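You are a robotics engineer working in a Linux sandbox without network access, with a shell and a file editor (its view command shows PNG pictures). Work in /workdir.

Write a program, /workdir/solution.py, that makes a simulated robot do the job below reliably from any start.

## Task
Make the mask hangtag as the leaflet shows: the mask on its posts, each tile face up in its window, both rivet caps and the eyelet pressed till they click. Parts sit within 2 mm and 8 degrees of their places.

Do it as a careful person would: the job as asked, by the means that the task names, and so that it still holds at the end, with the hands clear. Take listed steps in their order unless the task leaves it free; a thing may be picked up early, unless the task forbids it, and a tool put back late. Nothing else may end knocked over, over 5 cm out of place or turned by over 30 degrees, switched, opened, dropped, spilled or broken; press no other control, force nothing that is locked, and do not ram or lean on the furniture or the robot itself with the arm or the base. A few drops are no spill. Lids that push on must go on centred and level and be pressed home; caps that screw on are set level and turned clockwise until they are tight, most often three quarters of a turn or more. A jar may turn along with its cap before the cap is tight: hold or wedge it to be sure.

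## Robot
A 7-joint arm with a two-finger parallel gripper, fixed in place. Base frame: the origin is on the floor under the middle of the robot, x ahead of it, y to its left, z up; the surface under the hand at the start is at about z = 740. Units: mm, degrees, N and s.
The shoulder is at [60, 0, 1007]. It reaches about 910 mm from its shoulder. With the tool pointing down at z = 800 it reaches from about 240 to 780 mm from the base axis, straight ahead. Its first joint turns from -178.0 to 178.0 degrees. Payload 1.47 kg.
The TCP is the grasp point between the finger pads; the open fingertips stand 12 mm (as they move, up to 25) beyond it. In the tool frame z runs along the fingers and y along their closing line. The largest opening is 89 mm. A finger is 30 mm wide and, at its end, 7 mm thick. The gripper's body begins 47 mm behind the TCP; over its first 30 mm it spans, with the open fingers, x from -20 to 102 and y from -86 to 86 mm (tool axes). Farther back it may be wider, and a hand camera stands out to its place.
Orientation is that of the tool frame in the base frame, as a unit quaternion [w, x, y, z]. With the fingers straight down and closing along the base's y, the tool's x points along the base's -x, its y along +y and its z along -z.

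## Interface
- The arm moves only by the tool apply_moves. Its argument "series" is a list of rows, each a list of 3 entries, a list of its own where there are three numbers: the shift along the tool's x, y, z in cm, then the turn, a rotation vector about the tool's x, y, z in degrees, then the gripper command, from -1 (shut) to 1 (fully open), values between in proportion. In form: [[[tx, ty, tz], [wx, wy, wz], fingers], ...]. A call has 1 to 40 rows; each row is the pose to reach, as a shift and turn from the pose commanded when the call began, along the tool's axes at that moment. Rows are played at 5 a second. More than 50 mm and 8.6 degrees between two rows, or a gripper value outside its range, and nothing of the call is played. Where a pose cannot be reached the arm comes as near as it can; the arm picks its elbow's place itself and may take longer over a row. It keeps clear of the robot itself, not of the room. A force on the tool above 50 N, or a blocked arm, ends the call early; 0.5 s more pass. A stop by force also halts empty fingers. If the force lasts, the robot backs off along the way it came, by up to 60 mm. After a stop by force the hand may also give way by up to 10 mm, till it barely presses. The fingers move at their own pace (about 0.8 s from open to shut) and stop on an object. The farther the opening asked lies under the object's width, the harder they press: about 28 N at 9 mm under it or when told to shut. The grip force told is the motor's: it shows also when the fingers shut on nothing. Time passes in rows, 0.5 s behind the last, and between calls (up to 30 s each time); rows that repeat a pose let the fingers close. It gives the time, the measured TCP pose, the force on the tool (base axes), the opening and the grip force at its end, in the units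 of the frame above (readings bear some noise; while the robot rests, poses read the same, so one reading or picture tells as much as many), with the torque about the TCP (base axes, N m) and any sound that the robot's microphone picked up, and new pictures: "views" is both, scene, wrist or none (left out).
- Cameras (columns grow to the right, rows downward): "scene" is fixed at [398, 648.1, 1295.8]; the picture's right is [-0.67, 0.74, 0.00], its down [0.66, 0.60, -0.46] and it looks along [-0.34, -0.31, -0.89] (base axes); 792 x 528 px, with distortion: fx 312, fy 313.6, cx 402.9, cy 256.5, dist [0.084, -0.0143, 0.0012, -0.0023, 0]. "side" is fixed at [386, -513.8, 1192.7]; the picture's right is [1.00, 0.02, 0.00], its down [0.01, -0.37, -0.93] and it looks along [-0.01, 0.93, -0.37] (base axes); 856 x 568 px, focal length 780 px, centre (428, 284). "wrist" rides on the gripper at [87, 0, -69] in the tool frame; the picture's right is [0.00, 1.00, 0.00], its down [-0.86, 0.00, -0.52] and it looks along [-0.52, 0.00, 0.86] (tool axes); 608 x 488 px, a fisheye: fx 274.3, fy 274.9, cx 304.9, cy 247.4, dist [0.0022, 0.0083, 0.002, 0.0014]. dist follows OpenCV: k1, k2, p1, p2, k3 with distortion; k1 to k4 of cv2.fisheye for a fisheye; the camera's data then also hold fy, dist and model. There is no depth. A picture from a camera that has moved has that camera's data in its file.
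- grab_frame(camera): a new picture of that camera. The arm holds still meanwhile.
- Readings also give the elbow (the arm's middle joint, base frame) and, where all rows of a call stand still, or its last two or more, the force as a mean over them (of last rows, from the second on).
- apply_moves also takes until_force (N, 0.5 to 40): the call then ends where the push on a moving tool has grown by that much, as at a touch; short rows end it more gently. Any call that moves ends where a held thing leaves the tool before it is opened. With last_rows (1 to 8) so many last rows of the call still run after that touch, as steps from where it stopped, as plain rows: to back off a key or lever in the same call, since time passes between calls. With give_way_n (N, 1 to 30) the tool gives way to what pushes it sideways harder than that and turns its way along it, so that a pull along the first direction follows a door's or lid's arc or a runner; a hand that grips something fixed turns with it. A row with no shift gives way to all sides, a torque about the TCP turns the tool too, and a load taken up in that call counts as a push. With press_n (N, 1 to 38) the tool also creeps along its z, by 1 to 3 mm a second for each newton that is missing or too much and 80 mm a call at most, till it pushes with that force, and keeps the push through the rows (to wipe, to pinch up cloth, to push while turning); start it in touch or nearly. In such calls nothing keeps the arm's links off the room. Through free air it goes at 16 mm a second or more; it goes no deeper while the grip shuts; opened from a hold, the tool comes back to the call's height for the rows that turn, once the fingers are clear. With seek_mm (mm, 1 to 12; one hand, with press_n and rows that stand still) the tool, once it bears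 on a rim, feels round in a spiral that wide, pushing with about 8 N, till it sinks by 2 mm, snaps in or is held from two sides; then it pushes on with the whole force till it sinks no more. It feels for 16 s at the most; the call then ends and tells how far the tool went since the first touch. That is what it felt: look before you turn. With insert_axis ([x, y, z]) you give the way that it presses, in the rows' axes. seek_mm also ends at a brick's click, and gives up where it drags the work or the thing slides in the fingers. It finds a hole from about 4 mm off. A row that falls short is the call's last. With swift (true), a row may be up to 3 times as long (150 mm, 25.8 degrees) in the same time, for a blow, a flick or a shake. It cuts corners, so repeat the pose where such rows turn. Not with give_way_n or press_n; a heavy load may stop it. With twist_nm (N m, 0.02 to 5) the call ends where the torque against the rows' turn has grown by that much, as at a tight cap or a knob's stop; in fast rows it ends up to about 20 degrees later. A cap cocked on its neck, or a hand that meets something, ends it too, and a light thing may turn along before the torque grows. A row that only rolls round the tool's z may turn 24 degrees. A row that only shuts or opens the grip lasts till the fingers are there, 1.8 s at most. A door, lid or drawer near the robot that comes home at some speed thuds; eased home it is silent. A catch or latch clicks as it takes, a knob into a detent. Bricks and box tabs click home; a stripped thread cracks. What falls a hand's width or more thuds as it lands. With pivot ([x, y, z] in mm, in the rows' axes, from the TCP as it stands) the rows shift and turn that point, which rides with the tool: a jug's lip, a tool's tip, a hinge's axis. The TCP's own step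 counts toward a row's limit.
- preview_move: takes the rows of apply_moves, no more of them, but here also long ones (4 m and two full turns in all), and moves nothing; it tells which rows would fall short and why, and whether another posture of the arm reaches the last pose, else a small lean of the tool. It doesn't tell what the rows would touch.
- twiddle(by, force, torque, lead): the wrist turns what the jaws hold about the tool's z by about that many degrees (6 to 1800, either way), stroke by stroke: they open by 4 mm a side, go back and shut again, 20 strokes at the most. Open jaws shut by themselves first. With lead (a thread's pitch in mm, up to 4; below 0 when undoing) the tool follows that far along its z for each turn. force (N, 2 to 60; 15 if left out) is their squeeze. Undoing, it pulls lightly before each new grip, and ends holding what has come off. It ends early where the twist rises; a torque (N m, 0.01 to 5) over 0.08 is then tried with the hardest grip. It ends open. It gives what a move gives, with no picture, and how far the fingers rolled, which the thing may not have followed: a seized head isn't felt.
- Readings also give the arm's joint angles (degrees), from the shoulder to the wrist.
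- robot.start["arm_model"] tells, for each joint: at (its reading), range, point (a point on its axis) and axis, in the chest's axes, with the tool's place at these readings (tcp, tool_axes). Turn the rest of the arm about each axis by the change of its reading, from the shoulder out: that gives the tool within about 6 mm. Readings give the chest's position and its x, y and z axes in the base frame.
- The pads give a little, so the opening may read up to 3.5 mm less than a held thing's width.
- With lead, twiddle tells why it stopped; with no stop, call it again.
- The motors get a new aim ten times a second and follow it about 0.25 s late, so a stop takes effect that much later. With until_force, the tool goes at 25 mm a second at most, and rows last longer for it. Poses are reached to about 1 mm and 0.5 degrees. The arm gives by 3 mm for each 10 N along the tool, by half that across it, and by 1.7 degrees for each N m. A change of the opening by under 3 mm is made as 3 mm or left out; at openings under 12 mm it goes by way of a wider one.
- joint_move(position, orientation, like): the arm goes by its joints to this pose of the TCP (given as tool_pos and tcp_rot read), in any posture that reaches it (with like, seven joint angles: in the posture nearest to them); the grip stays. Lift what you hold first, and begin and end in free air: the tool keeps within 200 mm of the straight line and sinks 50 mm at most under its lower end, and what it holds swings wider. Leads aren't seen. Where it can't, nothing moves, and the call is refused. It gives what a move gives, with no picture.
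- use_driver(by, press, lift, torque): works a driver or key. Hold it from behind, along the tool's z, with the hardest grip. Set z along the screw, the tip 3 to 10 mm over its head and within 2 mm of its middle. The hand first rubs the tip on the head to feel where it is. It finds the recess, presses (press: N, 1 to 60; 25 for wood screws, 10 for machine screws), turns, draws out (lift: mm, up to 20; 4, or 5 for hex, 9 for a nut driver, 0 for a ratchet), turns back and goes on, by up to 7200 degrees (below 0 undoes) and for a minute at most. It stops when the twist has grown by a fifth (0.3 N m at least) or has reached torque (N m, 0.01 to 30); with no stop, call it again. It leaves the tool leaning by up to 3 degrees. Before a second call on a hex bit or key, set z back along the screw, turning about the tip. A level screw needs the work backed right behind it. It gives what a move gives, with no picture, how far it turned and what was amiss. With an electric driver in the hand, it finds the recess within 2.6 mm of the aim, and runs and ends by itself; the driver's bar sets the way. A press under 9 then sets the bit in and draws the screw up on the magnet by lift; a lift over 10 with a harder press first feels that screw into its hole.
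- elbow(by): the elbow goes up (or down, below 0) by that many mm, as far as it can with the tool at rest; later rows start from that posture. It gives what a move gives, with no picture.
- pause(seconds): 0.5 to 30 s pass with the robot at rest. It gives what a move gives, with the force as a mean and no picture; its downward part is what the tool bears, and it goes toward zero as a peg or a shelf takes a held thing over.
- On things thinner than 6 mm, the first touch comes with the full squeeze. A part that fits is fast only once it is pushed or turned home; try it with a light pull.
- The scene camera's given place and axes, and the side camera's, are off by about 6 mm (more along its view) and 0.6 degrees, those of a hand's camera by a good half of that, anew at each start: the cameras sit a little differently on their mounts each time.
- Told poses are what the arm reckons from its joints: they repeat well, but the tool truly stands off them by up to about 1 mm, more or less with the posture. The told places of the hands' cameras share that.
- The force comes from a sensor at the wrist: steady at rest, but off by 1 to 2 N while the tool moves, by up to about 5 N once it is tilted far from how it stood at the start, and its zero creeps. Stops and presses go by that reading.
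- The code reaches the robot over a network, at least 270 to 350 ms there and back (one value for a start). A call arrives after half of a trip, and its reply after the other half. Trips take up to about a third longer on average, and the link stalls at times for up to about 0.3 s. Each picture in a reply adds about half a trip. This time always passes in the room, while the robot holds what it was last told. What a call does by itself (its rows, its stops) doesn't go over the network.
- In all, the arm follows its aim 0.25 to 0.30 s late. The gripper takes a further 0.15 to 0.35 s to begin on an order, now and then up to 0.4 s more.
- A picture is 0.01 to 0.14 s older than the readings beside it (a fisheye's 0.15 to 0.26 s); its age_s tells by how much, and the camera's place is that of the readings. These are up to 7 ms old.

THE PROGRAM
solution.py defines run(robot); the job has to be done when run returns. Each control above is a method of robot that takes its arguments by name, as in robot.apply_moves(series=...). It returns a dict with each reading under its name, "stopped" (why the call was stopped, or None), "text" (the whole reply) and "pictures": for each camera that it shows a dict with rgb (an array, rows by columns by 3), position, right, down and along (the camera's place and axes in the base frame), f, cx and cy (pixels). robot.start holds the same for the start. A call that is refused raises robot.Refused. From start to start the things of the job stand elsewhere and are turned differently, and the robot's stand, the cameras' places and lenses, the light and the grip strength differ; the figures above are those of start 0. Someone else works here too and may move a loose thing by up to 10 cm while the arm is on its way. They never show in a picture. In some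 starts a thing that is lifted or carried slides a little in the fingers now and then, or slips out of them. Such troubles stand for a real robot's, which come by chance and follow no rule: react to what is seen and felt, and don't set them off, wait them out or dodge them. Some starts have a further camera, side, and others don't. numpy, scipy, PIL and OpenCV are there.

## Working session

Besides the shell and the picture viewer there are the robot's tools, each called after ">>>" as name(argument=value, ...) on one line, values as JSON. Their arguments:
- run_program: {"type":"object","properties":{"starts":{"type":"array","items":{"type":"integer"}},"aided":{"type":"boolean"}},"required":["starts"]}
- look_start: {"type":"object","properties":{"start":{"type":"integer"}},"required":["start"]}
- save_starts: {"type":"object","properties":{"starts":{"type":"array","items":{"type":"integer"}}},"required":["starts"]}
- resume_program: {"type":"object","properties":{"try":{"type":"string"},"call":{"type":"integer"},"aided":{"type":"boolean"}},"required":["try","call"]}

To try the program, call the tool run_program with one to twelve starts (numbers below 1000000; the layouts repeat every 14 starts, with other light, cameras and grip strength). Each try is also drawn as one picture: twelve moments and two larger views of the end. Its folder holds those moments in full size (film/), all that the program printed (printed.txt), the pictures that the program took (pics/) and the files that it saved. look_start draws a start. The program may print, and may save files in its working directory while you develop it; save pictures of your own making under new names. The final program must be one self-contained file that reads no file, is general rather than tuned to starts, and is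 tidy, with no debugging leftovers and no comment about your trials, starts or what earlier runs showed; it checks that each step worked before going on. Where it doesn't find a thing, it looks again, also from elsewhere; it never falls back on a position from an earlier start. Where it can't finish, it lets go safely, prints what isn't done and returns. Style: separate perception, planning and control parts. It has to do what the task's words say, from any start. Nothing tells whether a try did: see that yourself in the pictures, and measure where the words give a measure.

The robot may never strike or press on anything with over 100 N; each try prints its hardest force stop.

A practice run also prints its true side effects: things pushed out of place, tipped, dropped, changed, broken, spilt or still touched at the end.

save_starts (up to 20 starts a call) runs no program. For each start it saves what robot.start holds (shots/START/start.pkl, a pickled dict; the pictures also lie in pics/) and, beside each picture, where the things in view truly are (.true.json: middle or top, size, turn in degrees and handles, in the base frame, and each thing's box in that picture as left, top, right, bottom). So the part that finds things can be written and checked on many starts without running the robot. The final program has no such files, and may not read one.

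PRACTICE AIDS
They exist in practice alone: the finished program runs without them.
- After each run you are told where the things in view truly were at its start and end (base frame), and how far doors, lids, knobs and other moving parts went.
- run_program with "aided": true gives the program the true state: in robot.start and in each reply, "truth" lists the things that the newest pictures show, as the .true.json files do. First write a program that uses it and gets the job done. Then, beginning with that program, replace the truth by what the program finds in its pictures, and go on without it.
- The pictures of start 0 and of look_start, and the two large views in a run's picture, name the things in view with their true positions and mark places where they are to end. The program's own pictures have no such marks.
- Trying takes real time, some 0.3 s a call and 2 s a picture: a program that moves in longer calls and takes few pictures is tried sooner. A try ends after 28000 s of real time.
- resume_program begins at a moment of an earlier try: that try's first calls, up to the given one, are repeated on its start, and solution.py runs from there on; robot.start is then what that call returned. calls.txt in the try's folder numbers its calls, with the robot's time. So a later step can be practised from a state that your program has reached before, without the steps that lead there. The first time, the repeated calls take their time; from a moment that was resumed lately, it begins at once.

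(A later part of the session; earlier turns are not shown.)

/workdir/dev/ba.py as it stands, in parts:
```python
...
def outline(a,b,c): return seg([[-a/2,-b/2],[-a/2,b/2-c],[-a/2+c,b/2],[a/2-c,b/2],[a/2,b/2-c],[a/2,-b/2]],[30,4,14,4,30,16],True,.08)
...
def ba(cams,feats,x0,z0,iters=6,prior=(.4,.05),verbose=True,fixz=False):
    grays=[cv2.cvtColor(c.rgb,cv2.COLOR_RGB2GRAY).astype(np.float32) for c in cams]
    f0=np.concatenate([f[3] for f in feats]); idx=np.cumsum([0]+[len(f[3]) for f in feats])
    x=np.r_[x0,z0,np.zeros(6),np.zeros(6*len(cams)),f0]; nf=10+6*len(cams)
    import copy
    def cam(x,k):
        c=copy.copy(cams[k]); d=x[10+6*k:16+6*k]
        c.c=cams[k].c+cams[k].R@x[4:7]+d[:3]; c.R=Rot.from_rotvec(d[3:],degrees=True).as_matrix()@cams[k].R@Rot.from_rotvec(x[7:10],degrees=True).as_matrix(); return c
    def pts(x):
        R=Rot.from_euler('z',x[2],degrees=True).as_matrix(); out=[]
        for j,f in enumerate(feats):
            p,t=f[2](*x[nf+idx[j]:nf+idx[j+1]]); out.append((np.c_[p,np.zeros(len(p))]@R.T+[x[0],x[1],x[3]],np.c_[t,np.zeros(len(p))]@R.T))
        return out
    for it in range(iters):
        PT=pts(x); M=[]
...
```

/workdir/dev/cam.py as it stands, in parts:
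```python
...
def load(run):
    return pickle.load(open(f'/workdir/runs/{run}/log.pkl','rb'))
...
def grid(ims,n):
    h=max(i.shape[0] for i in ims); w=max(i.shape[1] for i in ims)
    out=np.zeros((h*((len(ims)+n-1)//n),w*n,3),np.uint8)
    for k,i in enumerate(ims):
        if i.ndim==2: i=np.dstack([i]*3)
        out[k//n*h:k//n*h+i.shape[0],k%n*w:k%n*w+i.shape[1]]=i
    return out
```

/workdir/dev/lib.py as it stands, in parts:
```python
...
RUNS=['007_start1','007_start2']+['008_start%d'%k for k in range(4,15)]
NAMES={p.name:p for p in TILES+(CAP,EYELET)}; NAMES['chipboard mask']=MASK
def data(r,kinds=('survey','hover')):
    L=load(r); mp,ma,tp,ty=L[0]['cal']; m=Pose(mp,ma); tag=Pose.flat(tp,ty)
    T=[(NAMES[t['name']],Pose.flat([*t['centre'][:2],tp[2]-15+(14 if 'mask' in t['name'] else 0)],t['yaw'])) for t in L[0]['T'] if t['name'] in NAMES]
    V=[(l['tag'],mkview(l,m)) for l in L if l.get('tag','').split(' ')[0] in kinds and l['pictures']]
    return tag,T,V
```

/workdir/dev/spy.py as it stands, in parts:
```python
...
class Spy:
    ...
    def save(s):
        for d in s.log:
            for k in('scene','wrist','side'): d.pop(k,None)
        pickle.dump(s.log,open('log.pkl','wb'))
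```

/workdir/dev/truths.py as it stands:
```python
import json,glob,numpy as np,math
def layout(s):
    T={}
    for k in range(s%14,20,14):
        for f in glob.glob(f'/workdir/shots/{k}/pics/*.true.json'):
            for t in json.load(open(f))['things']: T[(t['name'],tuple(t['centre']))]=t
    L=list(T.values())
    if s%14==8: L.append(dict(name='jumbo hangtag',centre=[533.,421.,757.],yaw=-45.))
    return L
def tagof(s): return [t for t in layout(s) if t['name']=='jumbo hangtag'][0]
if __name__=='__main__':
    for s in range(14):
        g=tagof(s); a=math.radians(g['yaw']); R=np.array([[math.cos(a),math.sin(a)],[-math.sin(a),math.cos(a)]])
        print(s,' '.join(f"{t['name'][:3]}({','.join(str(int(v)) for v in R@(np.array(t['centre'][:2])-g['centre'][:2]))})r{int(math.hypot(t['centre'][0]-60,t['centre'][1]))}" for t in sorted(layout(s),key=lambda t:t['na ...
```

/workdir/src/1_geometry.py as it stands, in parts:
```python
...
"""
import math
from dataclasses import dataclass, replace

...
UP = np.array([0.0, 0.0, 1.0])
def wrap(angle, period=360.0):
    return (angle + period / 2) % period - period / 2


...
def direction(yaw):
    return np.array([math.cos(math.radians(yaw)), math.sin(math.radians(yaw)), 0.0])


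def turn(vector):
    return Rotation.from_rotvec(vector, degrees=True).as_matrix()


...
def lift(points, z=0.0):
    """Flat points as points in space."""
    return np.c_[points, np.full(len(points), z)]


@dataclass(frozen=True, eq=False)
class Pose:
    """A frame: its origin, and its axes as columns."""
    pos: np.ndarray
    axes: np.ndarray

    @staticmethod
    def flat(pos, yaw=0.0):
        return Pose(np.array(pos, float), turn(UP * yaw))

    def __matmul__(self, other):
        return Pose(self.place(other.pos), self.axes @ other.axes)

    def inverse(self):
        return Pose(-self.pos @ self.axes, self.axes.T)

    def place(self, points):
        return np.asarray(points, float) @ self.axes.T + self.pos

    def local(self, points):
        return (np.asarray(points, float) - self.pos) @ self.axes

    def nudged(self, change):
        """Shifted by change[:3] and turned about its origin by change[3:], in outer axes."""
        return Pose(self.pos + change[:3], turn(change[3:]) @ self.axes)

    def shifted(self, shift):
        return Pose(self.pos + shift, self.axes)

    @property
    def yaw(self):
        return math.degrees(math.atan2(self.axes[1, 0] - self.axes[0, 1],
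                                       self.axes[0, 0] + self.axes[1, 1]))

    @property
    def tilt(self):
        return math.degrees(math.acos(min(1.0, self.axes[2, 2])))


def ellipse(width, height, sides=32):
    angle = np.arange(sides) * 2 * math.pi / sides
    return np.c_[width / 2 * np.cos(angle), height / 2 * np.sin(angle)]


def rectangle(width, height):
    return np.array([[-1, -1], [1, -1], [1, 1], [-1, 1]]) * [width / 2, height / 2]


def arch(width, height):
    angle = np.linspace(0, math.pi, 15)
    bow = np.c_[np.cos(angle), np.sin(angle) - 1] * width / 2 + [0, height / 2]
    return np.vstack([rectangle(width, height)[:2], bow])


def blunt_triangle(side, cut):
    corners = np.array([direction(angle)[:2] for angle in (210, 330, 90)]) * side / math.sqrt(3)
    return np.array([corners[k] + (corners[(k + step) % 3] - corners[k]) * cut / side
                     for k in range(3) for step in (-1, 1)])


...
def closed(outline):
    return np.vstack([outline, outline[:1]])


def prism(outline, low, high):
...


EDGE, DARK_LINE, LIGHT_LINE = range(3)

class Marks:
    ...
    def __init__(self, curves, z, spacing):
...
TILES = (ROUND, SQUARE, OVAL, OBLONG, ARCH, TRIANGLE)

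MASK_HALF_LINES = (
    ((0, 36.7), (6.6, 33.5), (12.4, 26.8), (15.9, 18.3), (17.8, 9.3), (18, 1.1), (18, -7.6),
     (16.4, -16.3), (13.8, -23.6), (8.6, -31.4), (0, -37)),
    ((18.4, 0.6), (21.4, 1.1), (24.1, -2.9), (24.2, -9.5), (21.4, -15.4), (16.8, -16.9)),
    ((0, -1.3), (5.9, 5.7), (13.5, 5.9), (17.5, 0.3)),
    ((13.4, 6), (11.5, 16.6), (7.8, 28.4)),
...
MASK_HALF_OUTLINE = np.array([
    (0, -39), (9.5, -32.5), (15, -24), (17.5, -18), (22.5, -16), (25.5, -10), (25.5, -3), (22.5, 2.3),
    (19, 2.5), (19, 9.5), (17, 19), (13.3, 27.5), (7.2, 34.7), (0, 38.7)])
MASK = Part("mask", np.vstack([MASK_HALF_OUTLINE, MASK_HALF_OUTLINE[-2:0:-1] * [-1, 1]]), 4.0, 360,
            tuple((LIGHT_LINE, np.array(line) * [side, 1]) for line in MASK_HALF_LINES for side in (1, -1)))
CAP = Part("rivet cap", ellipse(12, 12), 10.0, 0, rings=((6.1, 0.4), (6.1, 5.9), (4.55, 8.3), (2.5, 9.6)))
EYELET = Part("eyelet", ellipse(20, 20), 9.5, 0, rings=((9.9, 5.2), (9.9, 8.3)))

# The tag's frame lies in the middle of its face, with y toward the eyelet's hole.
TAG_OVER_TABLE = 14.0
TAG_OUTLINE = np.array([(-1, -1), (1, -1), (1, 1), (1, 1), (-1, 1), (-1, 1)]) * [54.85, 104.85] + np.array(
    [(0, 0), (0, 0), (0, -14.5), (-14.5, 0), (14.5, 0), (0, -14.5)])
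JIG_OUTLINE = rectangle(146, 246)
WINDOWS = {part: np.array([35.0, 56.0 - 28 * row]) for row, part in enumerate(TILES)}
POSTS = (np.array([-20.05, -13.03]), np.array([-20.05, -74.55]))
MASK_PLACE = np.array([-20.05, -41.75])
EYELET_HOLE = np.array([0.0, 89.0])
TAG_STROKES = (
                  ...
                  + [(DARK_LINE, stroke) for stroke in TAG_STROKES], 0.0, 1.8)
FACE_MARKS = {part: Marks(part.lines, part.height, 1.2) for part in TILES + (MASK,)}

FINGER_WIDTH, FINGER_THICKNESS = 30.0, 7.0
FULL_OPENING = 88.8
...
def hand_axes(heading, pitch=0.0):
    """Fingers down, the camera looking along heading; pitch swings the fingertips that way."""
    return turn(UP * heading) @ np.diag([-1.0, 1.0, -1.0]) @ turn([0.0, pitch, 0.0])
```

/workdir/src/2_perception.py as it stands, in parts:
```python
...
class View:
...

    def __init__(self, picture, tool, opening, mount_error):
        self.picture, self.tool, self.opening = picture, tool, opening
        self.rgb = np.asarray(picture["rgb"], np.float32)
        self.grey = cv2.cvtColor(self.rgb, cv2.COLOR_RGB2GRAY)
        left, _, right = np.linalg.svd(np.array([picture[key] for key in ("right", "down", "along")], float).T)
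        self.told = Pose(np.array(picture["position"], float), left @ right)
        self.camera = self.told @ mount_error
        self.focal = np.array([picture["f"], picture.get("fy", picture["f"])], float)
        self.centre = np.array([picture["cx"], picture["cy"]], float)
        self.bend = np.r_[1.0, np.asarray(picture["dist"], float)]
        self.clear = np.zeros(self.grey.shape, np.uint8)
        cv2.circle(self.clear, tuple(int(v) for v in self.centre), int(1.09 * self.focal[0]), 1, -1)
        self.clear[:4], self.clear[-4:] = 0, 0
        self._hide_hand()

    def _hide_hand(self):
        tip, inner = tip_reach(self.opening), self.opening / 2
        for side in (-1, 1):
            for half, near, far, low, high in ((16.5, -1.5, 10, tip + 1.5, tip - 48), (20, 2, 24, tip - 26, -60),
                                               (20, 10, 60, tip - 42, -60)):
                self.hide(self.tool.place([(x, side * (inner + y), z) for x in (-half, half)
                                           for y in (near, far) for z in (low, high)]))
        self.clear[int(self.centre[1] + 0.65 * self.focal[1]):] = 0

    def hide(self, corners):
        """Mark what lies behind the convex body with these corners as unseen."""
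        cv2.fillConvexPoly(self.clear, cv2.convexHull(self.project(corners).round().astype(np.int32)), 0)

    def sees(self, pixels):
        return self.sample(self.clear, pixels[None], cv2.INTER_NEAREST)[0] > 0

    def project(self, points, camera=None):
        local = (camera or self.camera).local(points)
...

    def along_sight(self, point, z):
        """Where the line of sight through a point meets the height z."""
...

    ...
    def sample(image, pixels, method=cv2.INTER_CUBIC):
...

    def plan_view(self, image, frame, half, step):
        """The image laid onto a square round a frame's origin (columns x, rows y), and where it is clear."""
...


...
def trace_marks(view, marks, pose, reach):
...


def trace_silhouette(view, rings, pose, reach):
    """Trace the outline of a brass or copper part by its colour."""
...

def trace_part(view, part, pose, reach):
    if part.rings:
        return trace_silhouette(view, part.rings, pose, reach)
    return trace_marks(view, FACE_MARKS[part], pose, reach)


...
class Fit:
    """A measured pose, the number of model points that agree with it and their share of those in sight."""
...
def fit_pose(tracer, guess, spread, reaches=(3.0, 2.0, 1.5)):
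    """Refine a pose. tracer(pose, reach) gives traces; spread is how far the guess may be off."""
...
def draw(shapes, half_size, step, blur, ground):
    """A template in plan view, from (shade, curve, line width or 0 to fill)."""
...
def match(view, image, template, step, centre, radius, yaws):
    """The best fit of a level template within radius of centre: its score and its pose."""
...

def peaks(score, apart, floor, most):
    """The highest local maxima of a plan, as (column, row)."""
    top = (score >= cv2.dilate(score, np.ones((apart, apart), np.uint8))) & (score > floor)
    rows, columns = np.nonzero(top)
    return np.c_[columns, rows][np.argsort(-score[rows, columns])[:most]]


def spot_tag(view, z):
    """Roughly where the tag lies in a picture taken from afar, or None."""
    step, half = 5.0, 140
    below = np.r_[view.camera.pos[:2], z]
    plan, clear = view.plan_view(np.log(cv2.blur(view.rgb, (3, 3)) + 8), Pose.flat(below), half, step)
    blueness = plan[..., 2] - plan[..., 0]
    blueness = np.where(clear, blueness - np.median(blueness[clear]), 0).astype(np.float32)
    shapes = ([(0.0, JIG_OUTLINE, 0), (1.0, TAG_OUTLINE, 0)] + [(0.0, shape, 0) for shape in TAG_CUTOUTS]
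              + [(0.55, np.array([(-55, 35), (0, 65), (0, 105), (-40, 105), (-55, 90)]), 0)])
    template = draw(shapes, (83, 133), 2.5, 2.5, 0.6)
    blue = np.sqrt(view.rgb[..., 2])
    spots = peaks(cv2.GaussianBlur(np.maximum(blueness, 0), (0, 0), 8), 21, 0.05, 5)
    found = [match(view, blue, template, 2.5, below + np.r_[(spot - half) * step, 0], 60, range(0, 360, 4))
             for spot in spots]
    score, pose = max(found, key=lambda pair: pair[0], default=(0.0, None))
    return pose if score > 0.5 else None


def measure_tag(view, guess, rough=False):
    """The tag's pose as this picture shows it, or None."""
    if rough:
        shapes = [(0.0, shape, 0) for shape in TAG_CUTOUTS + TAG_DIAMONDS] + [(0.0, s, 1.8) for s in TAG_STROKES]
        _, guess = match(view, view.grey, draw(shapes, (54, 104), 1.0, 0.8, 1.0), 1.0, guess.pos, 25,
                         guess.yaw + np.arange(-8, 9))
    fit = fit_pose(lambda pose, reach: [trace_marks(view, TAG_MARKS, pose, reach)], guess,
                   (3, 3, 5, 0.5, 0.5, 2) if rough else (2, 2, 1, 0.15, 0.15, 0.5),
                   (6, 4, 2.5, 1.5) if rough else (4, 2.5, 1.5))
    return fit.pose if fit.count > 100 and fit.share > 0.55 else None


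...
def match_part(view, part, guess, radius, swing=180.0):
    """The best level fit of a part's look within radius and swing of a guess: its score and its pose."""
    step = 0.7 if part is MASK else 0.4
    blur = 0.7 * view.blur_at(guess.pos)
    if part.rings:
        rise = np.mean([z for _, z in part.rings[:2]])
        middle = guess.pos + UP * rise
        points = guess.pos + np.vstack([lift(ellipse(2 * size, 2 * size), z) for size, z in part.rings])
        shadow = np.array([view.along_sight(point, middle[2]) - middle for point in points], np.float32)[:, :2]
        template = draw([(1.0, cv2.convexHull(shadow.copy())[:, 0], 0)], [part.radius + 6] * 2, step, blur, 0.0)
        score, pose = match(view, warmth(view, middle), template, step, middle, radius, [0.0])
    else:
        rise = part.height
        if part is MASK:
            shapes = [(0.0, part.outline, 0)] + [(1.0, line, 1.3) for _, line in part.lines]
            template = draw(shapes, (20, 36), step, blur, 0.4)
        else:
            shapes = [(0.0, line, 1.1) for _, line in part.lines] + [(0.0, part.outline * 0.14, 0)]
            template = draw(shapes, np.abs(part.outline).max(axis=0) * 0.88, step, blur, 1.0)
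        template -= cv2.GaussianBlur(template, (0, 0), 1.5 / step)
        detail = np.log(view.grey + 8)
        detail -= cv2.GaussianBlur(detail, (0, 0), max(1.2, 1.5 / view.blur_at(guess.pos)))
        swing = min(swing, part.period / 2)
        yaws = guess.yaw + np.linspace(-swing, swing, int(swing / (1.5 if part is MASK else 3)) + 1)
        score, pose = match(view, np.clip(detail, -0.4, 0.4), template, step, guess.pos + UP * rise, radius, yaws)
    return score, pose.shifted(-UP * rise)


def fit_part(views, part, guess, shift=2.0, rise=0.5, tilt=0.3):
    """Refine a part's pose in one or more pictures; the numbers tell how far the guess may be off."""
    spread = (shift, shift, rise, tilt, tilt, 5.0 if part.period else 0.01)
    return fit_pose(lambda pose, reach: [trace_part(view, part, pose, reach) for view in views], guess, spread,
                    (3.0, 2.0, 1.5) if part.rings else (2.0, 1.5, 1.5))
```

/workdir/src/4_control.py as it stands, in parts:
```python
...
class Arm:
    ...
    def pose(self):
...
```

View /workdir/v/a.png

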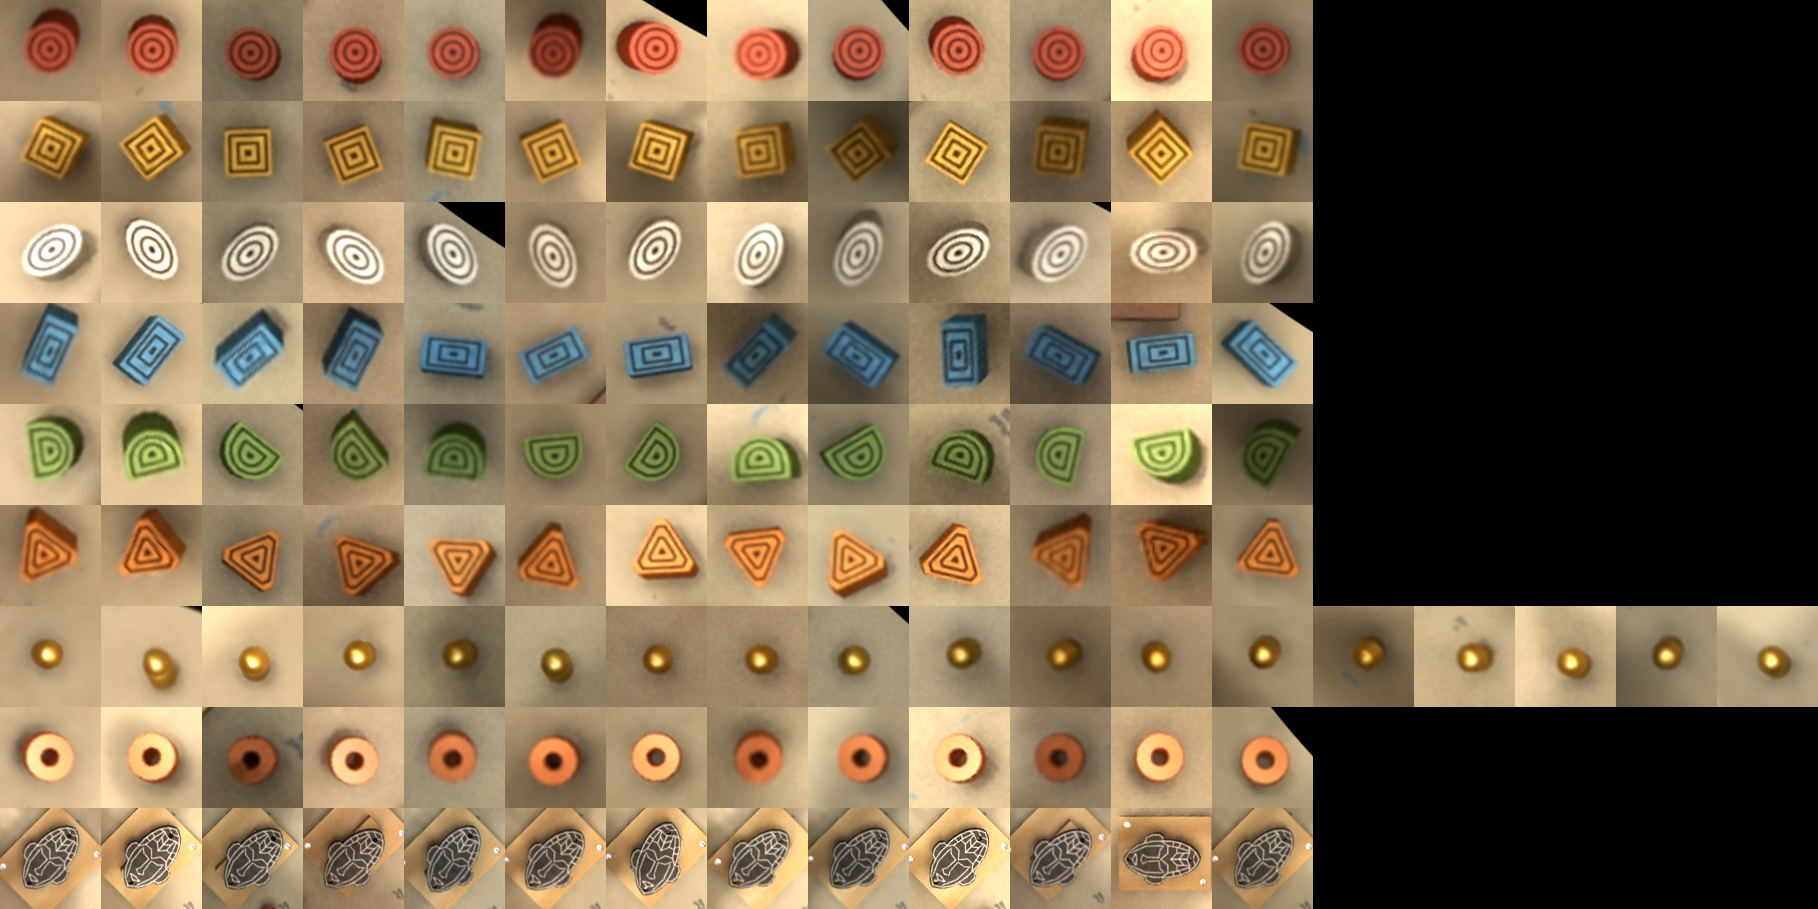

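```bash
cd /workdir; cat > dev/t1.py <<'E'
import sys; sys.path.insert(0,'dev')
from lib import *
# heights by triangulation
res={p:[] for p in NAMES.values()}
for r in RUNS:
    tag,T,V=data(r)
    for p,P in T:
        vs=[v for _,v in V if v.sees(v.project(P.place(p.hull))).all() and np.linalg.norm(v.camera.pos-P.pos)<260]
        if len(vs)<2: continue
        f=fit_part(vs,p,P,2,3,.01); f=fit_part(vs,p,f.pose,2,3,.01)
        if f.share>.5: res[p].append(np.r_[f.pose.pos-P.pos,wrap(f.pose.yaw-P.yaw),f.share])
for p in res: a=np.array(res[p]); print(p.name,len(a),np.median(a,0),a.std(0))
# tray
ims=[]
for r in RUNS[:6]:
    tag,T,V=data(r); v=V[0][1] if 0 else V[1][1]
    im,_=V[0][1].plan_view(V[0][1].rgb,tag@Pose.flat([-189,35,-9]),160,.5); ims.append(np.clip(im[::-1],0,255).astype(np.uint8))
save('a.png',grid(ims,6))
E
python3 dev/t1.py; ls runs/008_start10/film
```

```text
round tile 13 [-0.28 -0.22  0.26  0.    0.84] [0.5  0.62 0.18 0.   0.1 ]
square tile 12 [-0.08 -0.28  0.27  0.15  0.9 ] [0.68 0.68 0.35 0.31 0.1 ]
oval tile 12 [ 0.29 -0.2   0.11 -0.29  0.86] [0.64 0.69 0.31 0.38 0.1 ]
oblong tile 13 [-0.   -0.4   0.14 -0.08  0.85] [0.83 0.97 0.54 0.38 0.14]
arched tile 13 [-0.01 -0.02  0.45 -0.06  0.78] [0.54 0.76 0.55 0.33 0.16]
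triangular tile 8 [ 0.36 -0.44 -0.12 -0.39  0.58] [0.84 0.99 0.48 0.51 0.11]
rivet cap 24 [-0.14 -0.48  0.17  0.    0.64] [0.68 0.57 0.29 0.   0.1 ]
eyelet 12 [-0.31 -0.48  0.38 -0.    0.61] [0.64 0.66 0.46 0.   0.06]
mask 12 [ 0.25 -0.26 -0.11 -0.14  0.68] [0.63 0.53 0.5  0.32 0.08]
00_0s.png
01_5s.png
02_12s.png
03_17s.png
04_23s.png
05_29s.png
06_43s.png
07_51s.png
08_57s.png
09_63s.png
10_71s.png
11_71s.png
```

View /workdir/v/a.png

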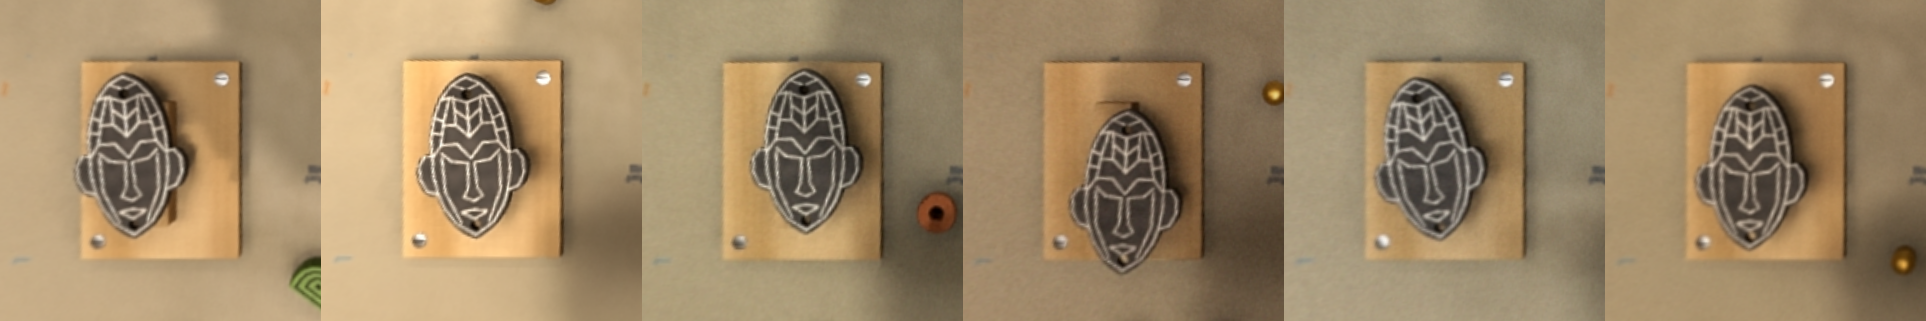

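View /workdir/runs/008_start10/film.png

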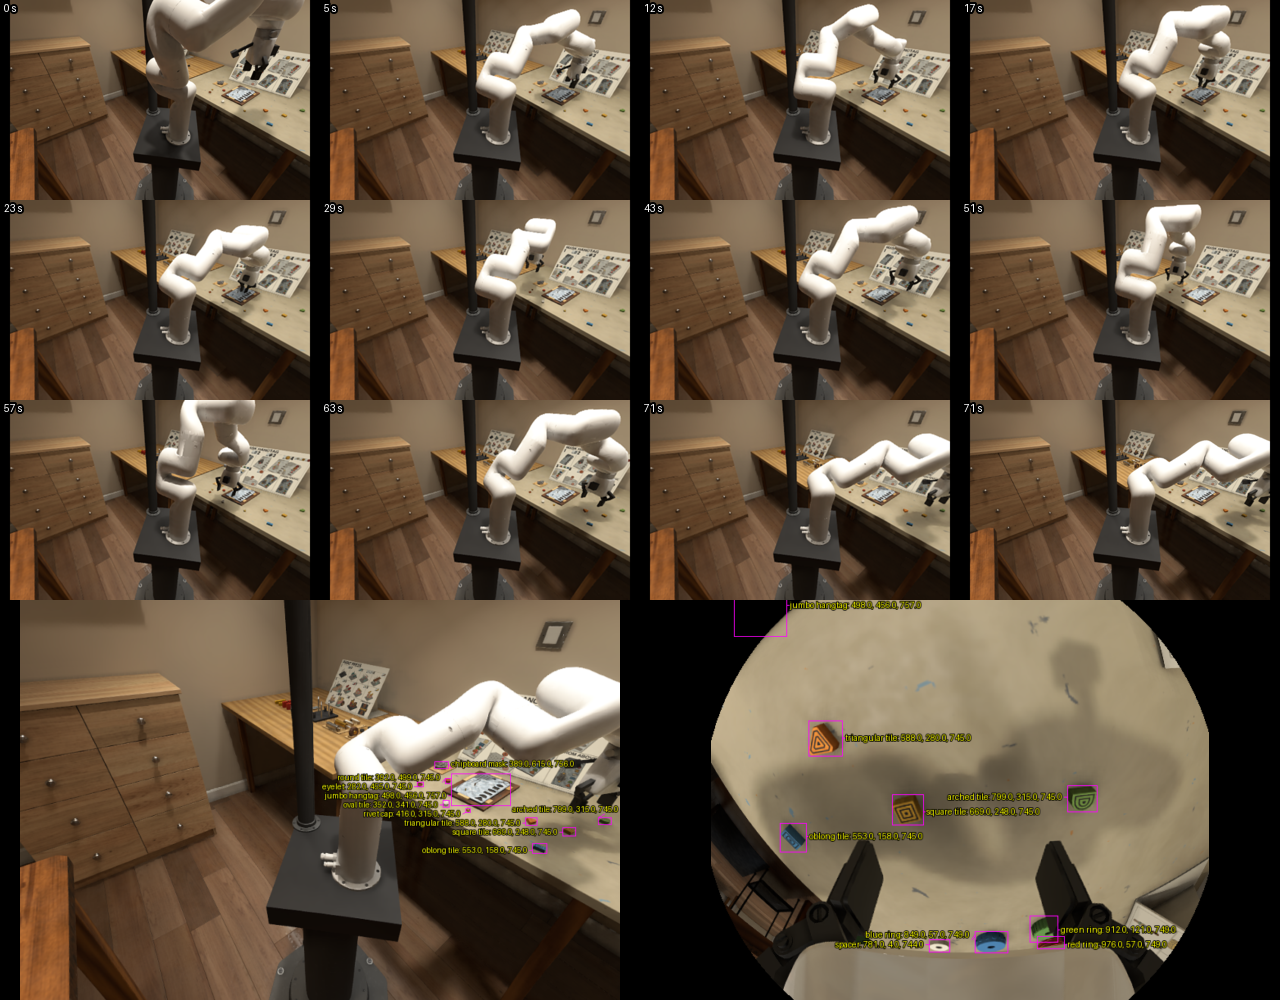

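```bash
cd /workdir; cat > dev/t2.py <<'E'
import sys; sys.path.insert(0,'dev')
from lib import *
ims=[]
for p in TILES+(EYELET,CAP):
    acc=[]
    for r in RUNS:
        tag,T,V=data(r,('hover',))
        for q,P in T:
            if q is not p: continue
            vs=[v for t,v in V if t=='hover '+p.name and np.linalg.norm(v.tool.pos[:2]-P.pos[:2])<10]
            if not vs: continue
            v=vs[0]; sc,g=match_part(v,p,P,4,6); f=fit_part([v],p,g)
            im,_=v.plan_view(v.grey,f.pose@Pose.flat([0,0,p.height]),160,.1); acc.append(im/im[100:220,100:220].mean())
    m=np.mean(acc,0); m=np.clip(m/m[60:260,60:260].max()*255,0,255).astype(np.uint8); m=np.dstack([m]*3)
    for _,l in p.lines+((0,closed(p.outline)),):
        for q in l: cv2.circle(m,tuple((q*10+160).round().astype(int)),2,(255,0,0),-1)
    ims.append(m[::-1])
save('a.png',grid(ims,4))
E
python3 dev/t2.py; python3 - <<'E'
import pickle
for s in range(20):
    d=pickle.load(open(f'/workdir/shots/{s}/start.pkl','rb')); print(s,d['chest position'],d['arm_model']['point'][1],d['tool_pos'],d['joint angles'][6],end=' | ')
E
```

```text
0 [0.0, 0.1, 1007.0] [60.0, 0.0, 0.0] [153.0, 486.6, 998.5] -100.9 | 1 [0.0, -0.1, 1006.9] [60.0, 0.0, 0.0] [199.7, 361.7, 990.3] -112.0 | 2 [-0.0, 0.0, 1006.9] [60.0, 0.0, 0.0] [327.3, 238.2, 990.3] -137.7 | 3 [0.1, -0.0, 1007.1] [60.0, 0.0, 0.0] [224.6, 354.2, 1084.1] -114.8 | 4 [-0.0, 0.1, 1007.0] [60.0, 0.0, 0.0] [461.7, 31.6, 999.7] -163.2 | 5 [0.1, -0.1, 1007.2] [60.0, 0.0, 0.0] [455.0, 84.7, 1064.7] -138.7 | 6 [0.2, 0.0, 1007.1] [60.0, 0.0, 0.0] [299.1, 310.8, 1029.2] -127.7 | 7 [0.0, -0.0, 1006.9] [60.0, 0.0, 0.0] [235.5, 285.6, 1082.7] -121.6 | 8 [-0.0, -0.0, 1007.0] [60.0, 0.0, 0.0] [421.8, -1.1, 1036.3] -144.4 | 9 [0.1, 0.0, 1007.0] [60.0, 0.0, 0.0] [357.9, 134.1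, 985.2] -141.6 | 10 [-0.2, -0.1, 1007.0] [60.0, 0.0, 0.0] [362.8, 148.9, 1040.3] -137.9 | 11 [-0.1, -0.1, 1006.9] [60.0, 0.0, 0.0] [321.4, 411.7, 1013.6] -122.5 | 12 [0.0, 0.0, 1007.0] [60.0, 0.0, 0.0] [375.3, 104.4, 1091.9] -137.7 | 13 [-0.0, -0.1, 1006.9] [60.0, 0.0, 0.0] [440.2, 256.4, 1068.2] -146.0 | 14 [-0.1, -0.0, 1007.1] [60.0, 0.0, 0.0] [421.5, -5.7, 1020.6] -143.9 | 15 [0.0, 0.1, 1007.0] [60.0, 0.0, 0.0] [214.9, 426.3, 1018.1] -110.2 | 16 [0.1, 0.1, 1007.2] [60.0, 0.0, 0.0] [175.2, 407.2, 1078.1] -105.8 | 17 [0.2, 0.0, 1007.0] [60.0, 0.0, 0.0] [459.8, -55.4, 1055.4] 137.6 | 18 [0.0, -0.0, 1007.2] [60.0, 0.0, 0.0] [449.0, -113.1, 994.7] 126.4 | 19 [-0.1, 0.1, 1007.1] [60.0, 0.0, 0.0] [300.7, 413.8, 1056.7] -120.2 | 
```

View /workdir/v/a.png

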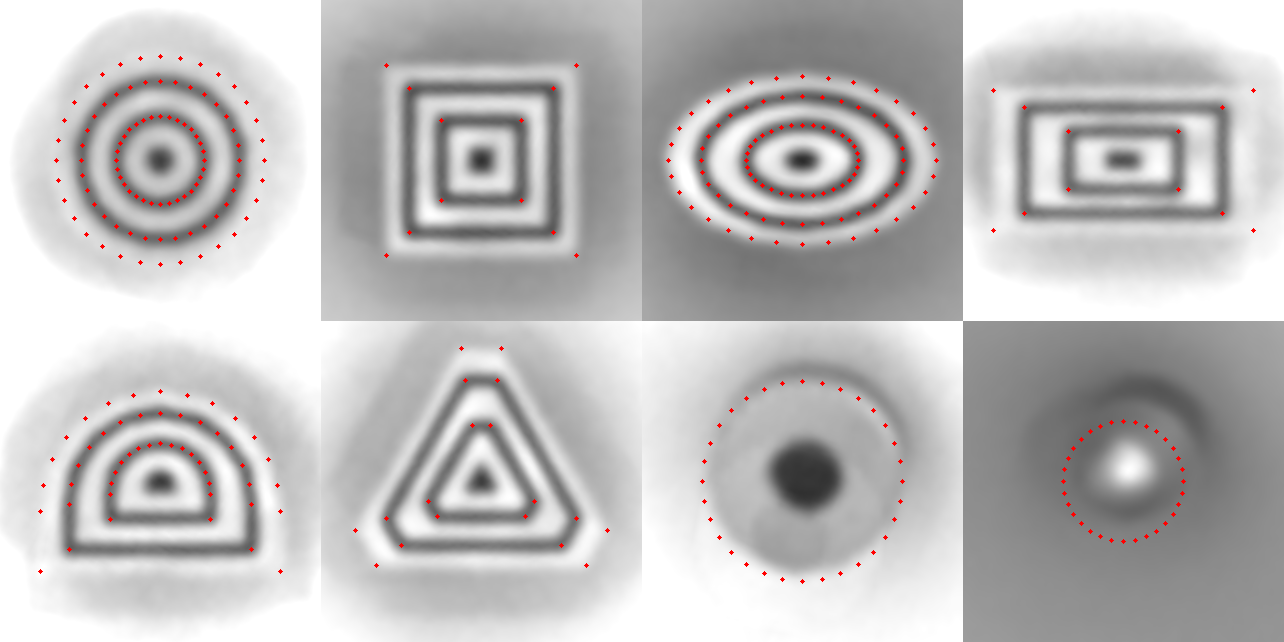

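```bash
cd /workdir; cp -r src src_old; python3 - <<'E'
s=open('src/1_geometry.py').read()
a=s.index('@dataclass(frozen=True, eq=False)\nclass Part'); b=s.index('MASK_HALF_LINES = (')
s=s[:a]+'''@dataclass(frozen=True, eq=False)
class Part:
    """A kind of part. Its frame lies in the middle of its underside."""
    name: str
    outline: np.ndarray
    height: float
    period: float           # the turn after which it looks the same; 0 if it is round
    tint: tuple             # its colour against the table's, see tints()
    grips: tuple            # the hand's headings, in the part's frame, at which the pads hold it squarely
    tip: float              # how far the fingertips stay above its underside when it is to be fitted
    lines: tuple = ()       # what is drawn on its face
    rings: tuple = ()       # (radius, z) along the profile of a turned part

    @property
    def radius(self):
        return float(np.linalg.norm(self.outline, axis=1).max())

    @property
    def hull(self):
        return prism(self.outline, 0.0, self.height)

    @property
    def turns(self):
        """The turns that leave it the same."""
        return np.arange(0.0, 360.0, self.period or 15.0)

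    def span(self, grip):
        """The point midway between the pads in a grip, and the width there."""
        across = direction(grip + 90)
        extent = self.outline @ across[:2]
        return across * (extent.max() + extent.min()) / 2, float(np.ptp(extent))


def tile(name, outline, period, tint, grips):
    return Part(name, outline, 11.0, period, tint, grips, 5.5,
                tuple((DARK_LINE, closed(outline * scale)) for scale in (0.76, 0.42)))


ROUND = tile("round tile", ellipse(20.8, 20.8), 0, (0.61, 0.08), (0,))
SQUARE = tile("square tile", rectangle(19, 19), 90, (0.18, 0.67), (0,))
OVAL = tile("oval tile", ellipse(26.7, 16.8), 180, (-0.05, -0.10), (0, 90))
OBLONG = tile("oblong tile", rectangle(26.1, 13.95), 180, (-0.45, -0.37), (90, 0))
ARCH = tile("arched tile", arch(24, 17.9), 360, (-0.25, 0.40), (90, 270, 0, 180))
TRIANGLE = tile("triangular tile", blunt_triangle(29.2, 4.1), 120, (0.37, 0.49), (0, 60))
TILES = (ROUND, SQUARE, OVAL, OBLONG, ARCH, TRIANGLE)

'''+s[b:]
a=s.index('MASK = Part('); b=s.index('# The tag\'s frame')
s=s[:a]+'''MASK = Part("mask", np.vstack([MASK_HALF_OUTLINE, MASK_HALF_OUTLINE[-2:0:-1] * [-1, 1]]), 4.0, 360,
            (-0.03, -0.13), (90, 270), -1.0,
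            tuple((LIGHT_LINE, np.array(line) * [side, 1]) for line in MASK_HALF_LINES for side in (1, -1)))
CAP = Part("rivet cap", ellipse(12.2, 12.2), 10.0, 0, (0.15, 0.62), (0,), 2.0,
           rings=((6.1, 0.4), (6.1, 5.9), (4.55, 8.3), (2.5, 9.6)))
EYELET = Part("eyelet", ellipse(20, 20), 9.0, 0, (0.42, 0.35), (0,), 5.0,
              ((EDGE, closed(ellipse(7.2, 7.2, 20))),), ((9.9, 5.4), (9.9, 8.6)))
KINDS = (MASK,) + TILES + (EYELET, CAP)

'''+s[b:]
s=s.replace('TAG_OVER_TABLE = 14.0\n','TAG_OVER_TABLE, JIG_OVER_TABLE, REST_OVER_TABLE = 14.8, 9.0, 14.0\n')
s=s.replace('JIG_OUTLINE = rectangle(146, 246)\n','JIG_OUTLINE = rectangle(146, 246)\nFENCE_OUTLINE = rectangle(132, 232)\nREST_OUTLINE = rectangle(95, 115)\n')
s=s.replace('MASK_PLACE = np.array([-20.05, -41.75])\n','POST_HEIGHT, WINDOW_DEPTH, SHANK_LENGTH = 10.5, 3.5, 5.2\nMASK_PLACE = np.array([-20.05, -41.75])\n')
s=s.replace('for part in TILES + (MASK,)}','for part in KINDS if part.lines}')
s=s.replace('''FINGER_WIDTH, FINGER_THICKNESS''','''
@dataclass(frozen=True, eq=False)
class Step:
    """A part, its seat in the tag's frame, and how far above that seat it meets the rim or post."""
    name: str
    part: Part
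    seat: Pose
    entry: float

    @property
    def clicks(self):
        return self.part in (CAP, EYELET)


STEPS = (
    [Step("mask", MASK, Pose.flat((*MASK_PLACE, 0)), POST_HEIGHT)]
    + [Step(f"{which} rivet cap", CAP, Pose.flat((*post, MASK.height)), POST_HEIGHT - MASK.height)
       for which, post in zip(("upper", "lower"), POSTS)]
    + [Step(part.name, part, Pose.flat((*WINDOWS[part], -WINDOW_DEPTH)), WINDOW_DEPTH)
       for part in (ROUND, OVAL, SQUARE, TRIANGLE, ARCH, OBLONG)]
    + [Step("eyelet", EYELET, Pose.flat((*EYELET_HOLE, -SHANK_LENGTH)), SHANK_LENGTH)])

FINGER_WIDTH, FINGER_THICKNESS''')
s=s.replace('@ turn([0.0, pitch, 0.0])','@ turn([0.0, -pitch, 0.0])')
s=s.replace('''EDGE, DARK_LINE, LIGHT_LINE''','''def inside(outline, point, margin=0.0):
    return cv2.pointPolygonTest(outline.astype(np.float32), (float(point[0]), float(point[1])), True) > -margin


def apart(one, other):
    """The distance between two points, seen from above."""
    return math.hypot(one[0] - other[0], one[1] - other[1])


EDGE, DARK_LINE, LIGHT_LINE''')
open('src/1_geometry.py','w').write(s)

s=open('src/2_perception.py').read()
s=s.replace('''    def __init__(self, picture, tool, opening, mount_error):
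        self.picture, self.tool, self.opening = picture, tool, opening
        self.rgb = np.asarray(picture["rgb"], np.float32)
        self.grey = cv2.cvtColor(self.rgb, cv2.COLOR_RGB2GRAY)
''','''    def __init__(self, picture, tool, opening, mount_error):
        self.tool, self.opening = tool, opening
        self.rgb = np.asarray(picture["rgb"], np.float32)
        self.grey = 20 * np.sqrt(cv2.cvtColor(self.rgb, cv2.COLOR_RGB2GRAY) + 4)
''')
s=s.replace('''    def sees(self, pixels):''','''    def showing(self, corners):
        """A copy in which the convex body with these corners counts as seen."""
        return self.masked(corners, 1)

    def sees(self, pixels):''')
s=s.replace('''    def hide(self, corners):
        """Mark what lies behind the convex body with these corners as unseen."""
        cv2.fillConvexPoly(self.clear, cv2.convexHull(self.project(corners).round().astype(np.int32)), 0)

    def showing(self, corners):
        """A copy in which the convex body with these corners counts as seen."""
        return self.masked(corners, 1)
''','''    def _mark(self, corners, seen):
        cv2.fillConvexPoly(self.clear, cv2.convexHull(self.project(corners).round().astype(np.int32)), int(seen))

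    def marked(self, bodies, seen):
        """A copy in which these convex bodies, given by their corners, count as seen or as hidden."""
        view = copy.copy(self)
        view.clear = self.clear.copy()
        for corners in bodies:
            view._mark(corners, seen)
        return view
''')
s=s.replace('''                self.hide(self.tool.place([(x, side * (inner + y), z) for x in (-half, half)
                                           for y in (near, far) for z in (low, high)]))''','''                self._mark(self.tool.place([(x, side * (inner + y), z) for x in (-half, half)
                                            for y in (near, far) for z in (low, high)]), False)''')
s=s.replace('''def trace_part(view, part, pose, reach):
    if part.rings:
        return trace_silhouette(view, part.rings, pose, reach)
    return trace_marks(view, FACE_MARKS[part], pose, reach)
''','''def trace_part(view, part, pose, reach):
    return ([trace_silhouette(view, part.rings, pose, reach)] if part.rings else []) + (
        [trace_marks(view, FACE_MARKS[part], pose, reach)] if part.lines else [])
''')
s=s.replace('''        _, guess = match(view, view.grey, draw(shapes, (54, 104), 1.0, 0.8, 1.0), 1.0, guess.pos, 25,
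                         guess.yaw + np.arange(-8, 9))''','''        template = draw(shapes, (54, 104), 1.0, 0.8, 1.0)
        _, guess = best_of(match(view, view.grey, template, 1.0, guess.pos + UP * rise, 40,
                                 guess.yaw + np.arange(-8, 9)) for rise in range(-24, 25, 4))''')
s=s.replace('''def peaks(score, apart, floor, most):''','''def best_of(matches):
    return max(matches, key=lambda pair: pair[0], default=(0.0, None))


def peaks(score, spacing, floor, most):''').replace('np.ones((apart, apart)','np.ones((spacing, spacing)')
s=s.replace('''    found = [match(view, blue, template, 2.5, below + np.r_[(spot - half) * step, 0], 60, range(0, 360, 4))
             for spot in spots]
    score, pose = max(found, key=lambda pair: pair[0], default=(0.0, None))
''','''    score, pose = best_of(match(view, blue, template, 2.5, below + np.r_[(spot - half) * step, 0], 60,
                                range(0, 360, 4)) for spot in spots)
''')
s=s.replace('''        detail = np.log(view.grey + 8)
        detail -=''','''        detail = 2 * np.log(view.grey)
        detail -=''')
a=s.index('def fit_part(')
s=s[:a]+'''def fit_part(view, part, guess, shift=2.0, rise=0.3, tilt=0.3):
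    """Refine a part's pose; the numbers tell how far the guess may be off."""
    spread = (shift, shift, rise, tilt, tilt, 5.0 if part.period else 0.01)
    return fit_pose(lambda pose, reach: trace_part(view, part, pose, reach), guess, spread,
                    (3.0, 2.0, 1.5) if part.rings else (2.0, 1.5, 1.5))


def tints(rgb):
    """Colours without their brightness: the log ratios of red to green and of green to blue."""
    logs = np.log(rgb + 8)
    return logs[..., :2] - logs[..., 1:]


def tint_at(view, points):
    """The tints at those of the points that are in sight."""
    pixels = view.project(points)
    return tints(view.sample(view.rgb, pixels[None], cv2.INTER_LINEAR)[0][view.sees(pixels)])


def spot_colours(view, kinds, z, ground):
    """Places at about the height z that have the colour of a kind of part, as (part, point)."""
    step, half = 2.0, 120
    below = np.r_[view.camera.pos[:2], z]
    smooth = cv2.GaussianBlur(view.rgb, (0, 0), 1.0)
    detail = 2 * np.log(view.grey)
    detail = np.abs(detail - cv2.GaussianBlur(detail, (0, 0), 2.0))
    plan, clear = view.plan_view(np.dstack([tints(smooth) - ground, cv2.GaussianBlur(detail, (0, 0), 1.5)])
                                 .astype(np.float32), Pose.flat(below), half, step)
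    weight = clear * np.minimum(1.0, 2 * np.linalg.norm(plan[..., :2], axis=-1) + 6 * plan[..., 2])
    for part in kinds:
        likeness = weight * np.exp(-((plan[..., :2] - part.tint) ** 2).sum(axis=-1) / (2 * 0.17 ** 2))
        if part in (MASK, OVAL):
            likeness *= np.minimum(1.0, 12 * plan[..., 2])
        size = part.radius / step / 2.5
        blob = cv2.GaussianBlur(likeness, (0, 0), size) - cv2.GaussianBlur(likeness, (0, 0), 3 * size)
        for spot in peaks(blob, 11, 0.12, 5):
            yield part, below + np.r_[(spot - half) * step, 0]
'''
open('src/2_perception.py','w').write(s)
s=open('src/1_geometry.py').read().replace('import math\n','import copy\nimport math\n'); open('src/1_geometry.py','w').write(s)
E
cat > dev/t3.py <<'E'
import sys; sys.path.insert(0,'dev')
from lib import *
out=[]; miss=[]
for r in RUNS:
    tag,T,V=data(r); table=tag.pos[2]-TAG_OVER_TABLE
    ground=np.median(np.vstack([tint_at(v,tag.place(lift(ellipse(240,300,64),-15))) for _,v in V[:8]]),axis=0).astype(np.float32)
    t0=time.time()
    for vi,(n,v) in enumerate(V):
        got=set()
        for part,pt in spot_colours(v,KINDS,table+8,ground):
            loc=tag.local(pt); base=tag.pos[2] if inside(TAG_OUTLINE,loc) else table+(9 if inside(JIG_OUTLINE,loc) else 14 if part is MASK else 0)
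            g=Pose.flat(v.along_sight(pt,base+part.height*.7)-UP*part.height*.7)
            sc,q=match_part(v,part,g,20 if part is MASK else 7); f=fit_part(v,part,q,rise=2 if part is MASK else .3) if sc>.3 else Fit(q,0,0)
            ok=[i for i,(p,P) in enumerate(T) if p is part and apart(P.pos,f.pose.pos)<4]
            near=[p.name for p,P in T if apart(P.pos,f.pose.pos)<15]
            yerr=abs(wrap(f.pose.yaw-T[ok[0]][1].yaw,part.period)) if ok and part.period else 0
            tn=tint_at(v,f.pose.place(lift(part.outline*.6,part.height*.9))); td=np.linalg.norm(np.median(tn,0)-ground-part.tint) if len(tn) else 9
            out.append((r,vi,part.name,bool(ok),near,sc,f.count,f.share,np.linalg.norm(v.camera.pos-f.pose.pos),yerr,tag.local(f.pose.pos),td)); got|=set(ok)
        for i,(p,P) in enumerate(T):
            if i not in got and v.sees(v.project(P.place(p.hull))).all() and np.linalg.norm(v.camera.pos-P.pos)<260: miss.append((r,vi,p.name,round(np.linalg.norm(v.camera.pos-P.pos))))
    print(r,ground,round((time.time()-t0)/len(V),2),end='; ',flush=True)
pickle.dump((out,miss),open('v/t3.pkl','wb')); print(len(miss),miss[:40])
E
timeout 570 python3 dev/t3.py
```

```text
007_start1 [0.14 0.23] 0.94; 007_start2 [0.14 0.25] 1.07; 008_start4 [0.1  0.23] 1.4; 008_start5 [0.16 0.25] 1.44; 008_start6 [0.09 0.19] 1.12; 008_start7 [0.15 0.26] 1.45; 008_start8 [0.13 0.25] 1.13; 008_start9 [0.12 0.24] 1.45; 008_start10 [0.09 0.22] 1.1; 008_start11 [0.13 0.26] 1.53; 008_start12 [0.12 0.21] 1.16; 008_start13 [0.16 0.27] 1.18; 008_start14 [0.12 0.25] 1.53; 8 [('007_start2', 2, 'eyelet', 212), ('008_start5', 2, 'eyelet', 213), ('008_start7', 7, 'triangular tile', 202), ('008_start10', 15, 'rivet cap', 244), ('008_start11', 1, 'eyelet', 209), ('008_start11', 8, 'eyelet', 167),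 ('008_start14', 8, 'eyelet', 179), ('008_start14', 9, 'eyelet', 163)]
```

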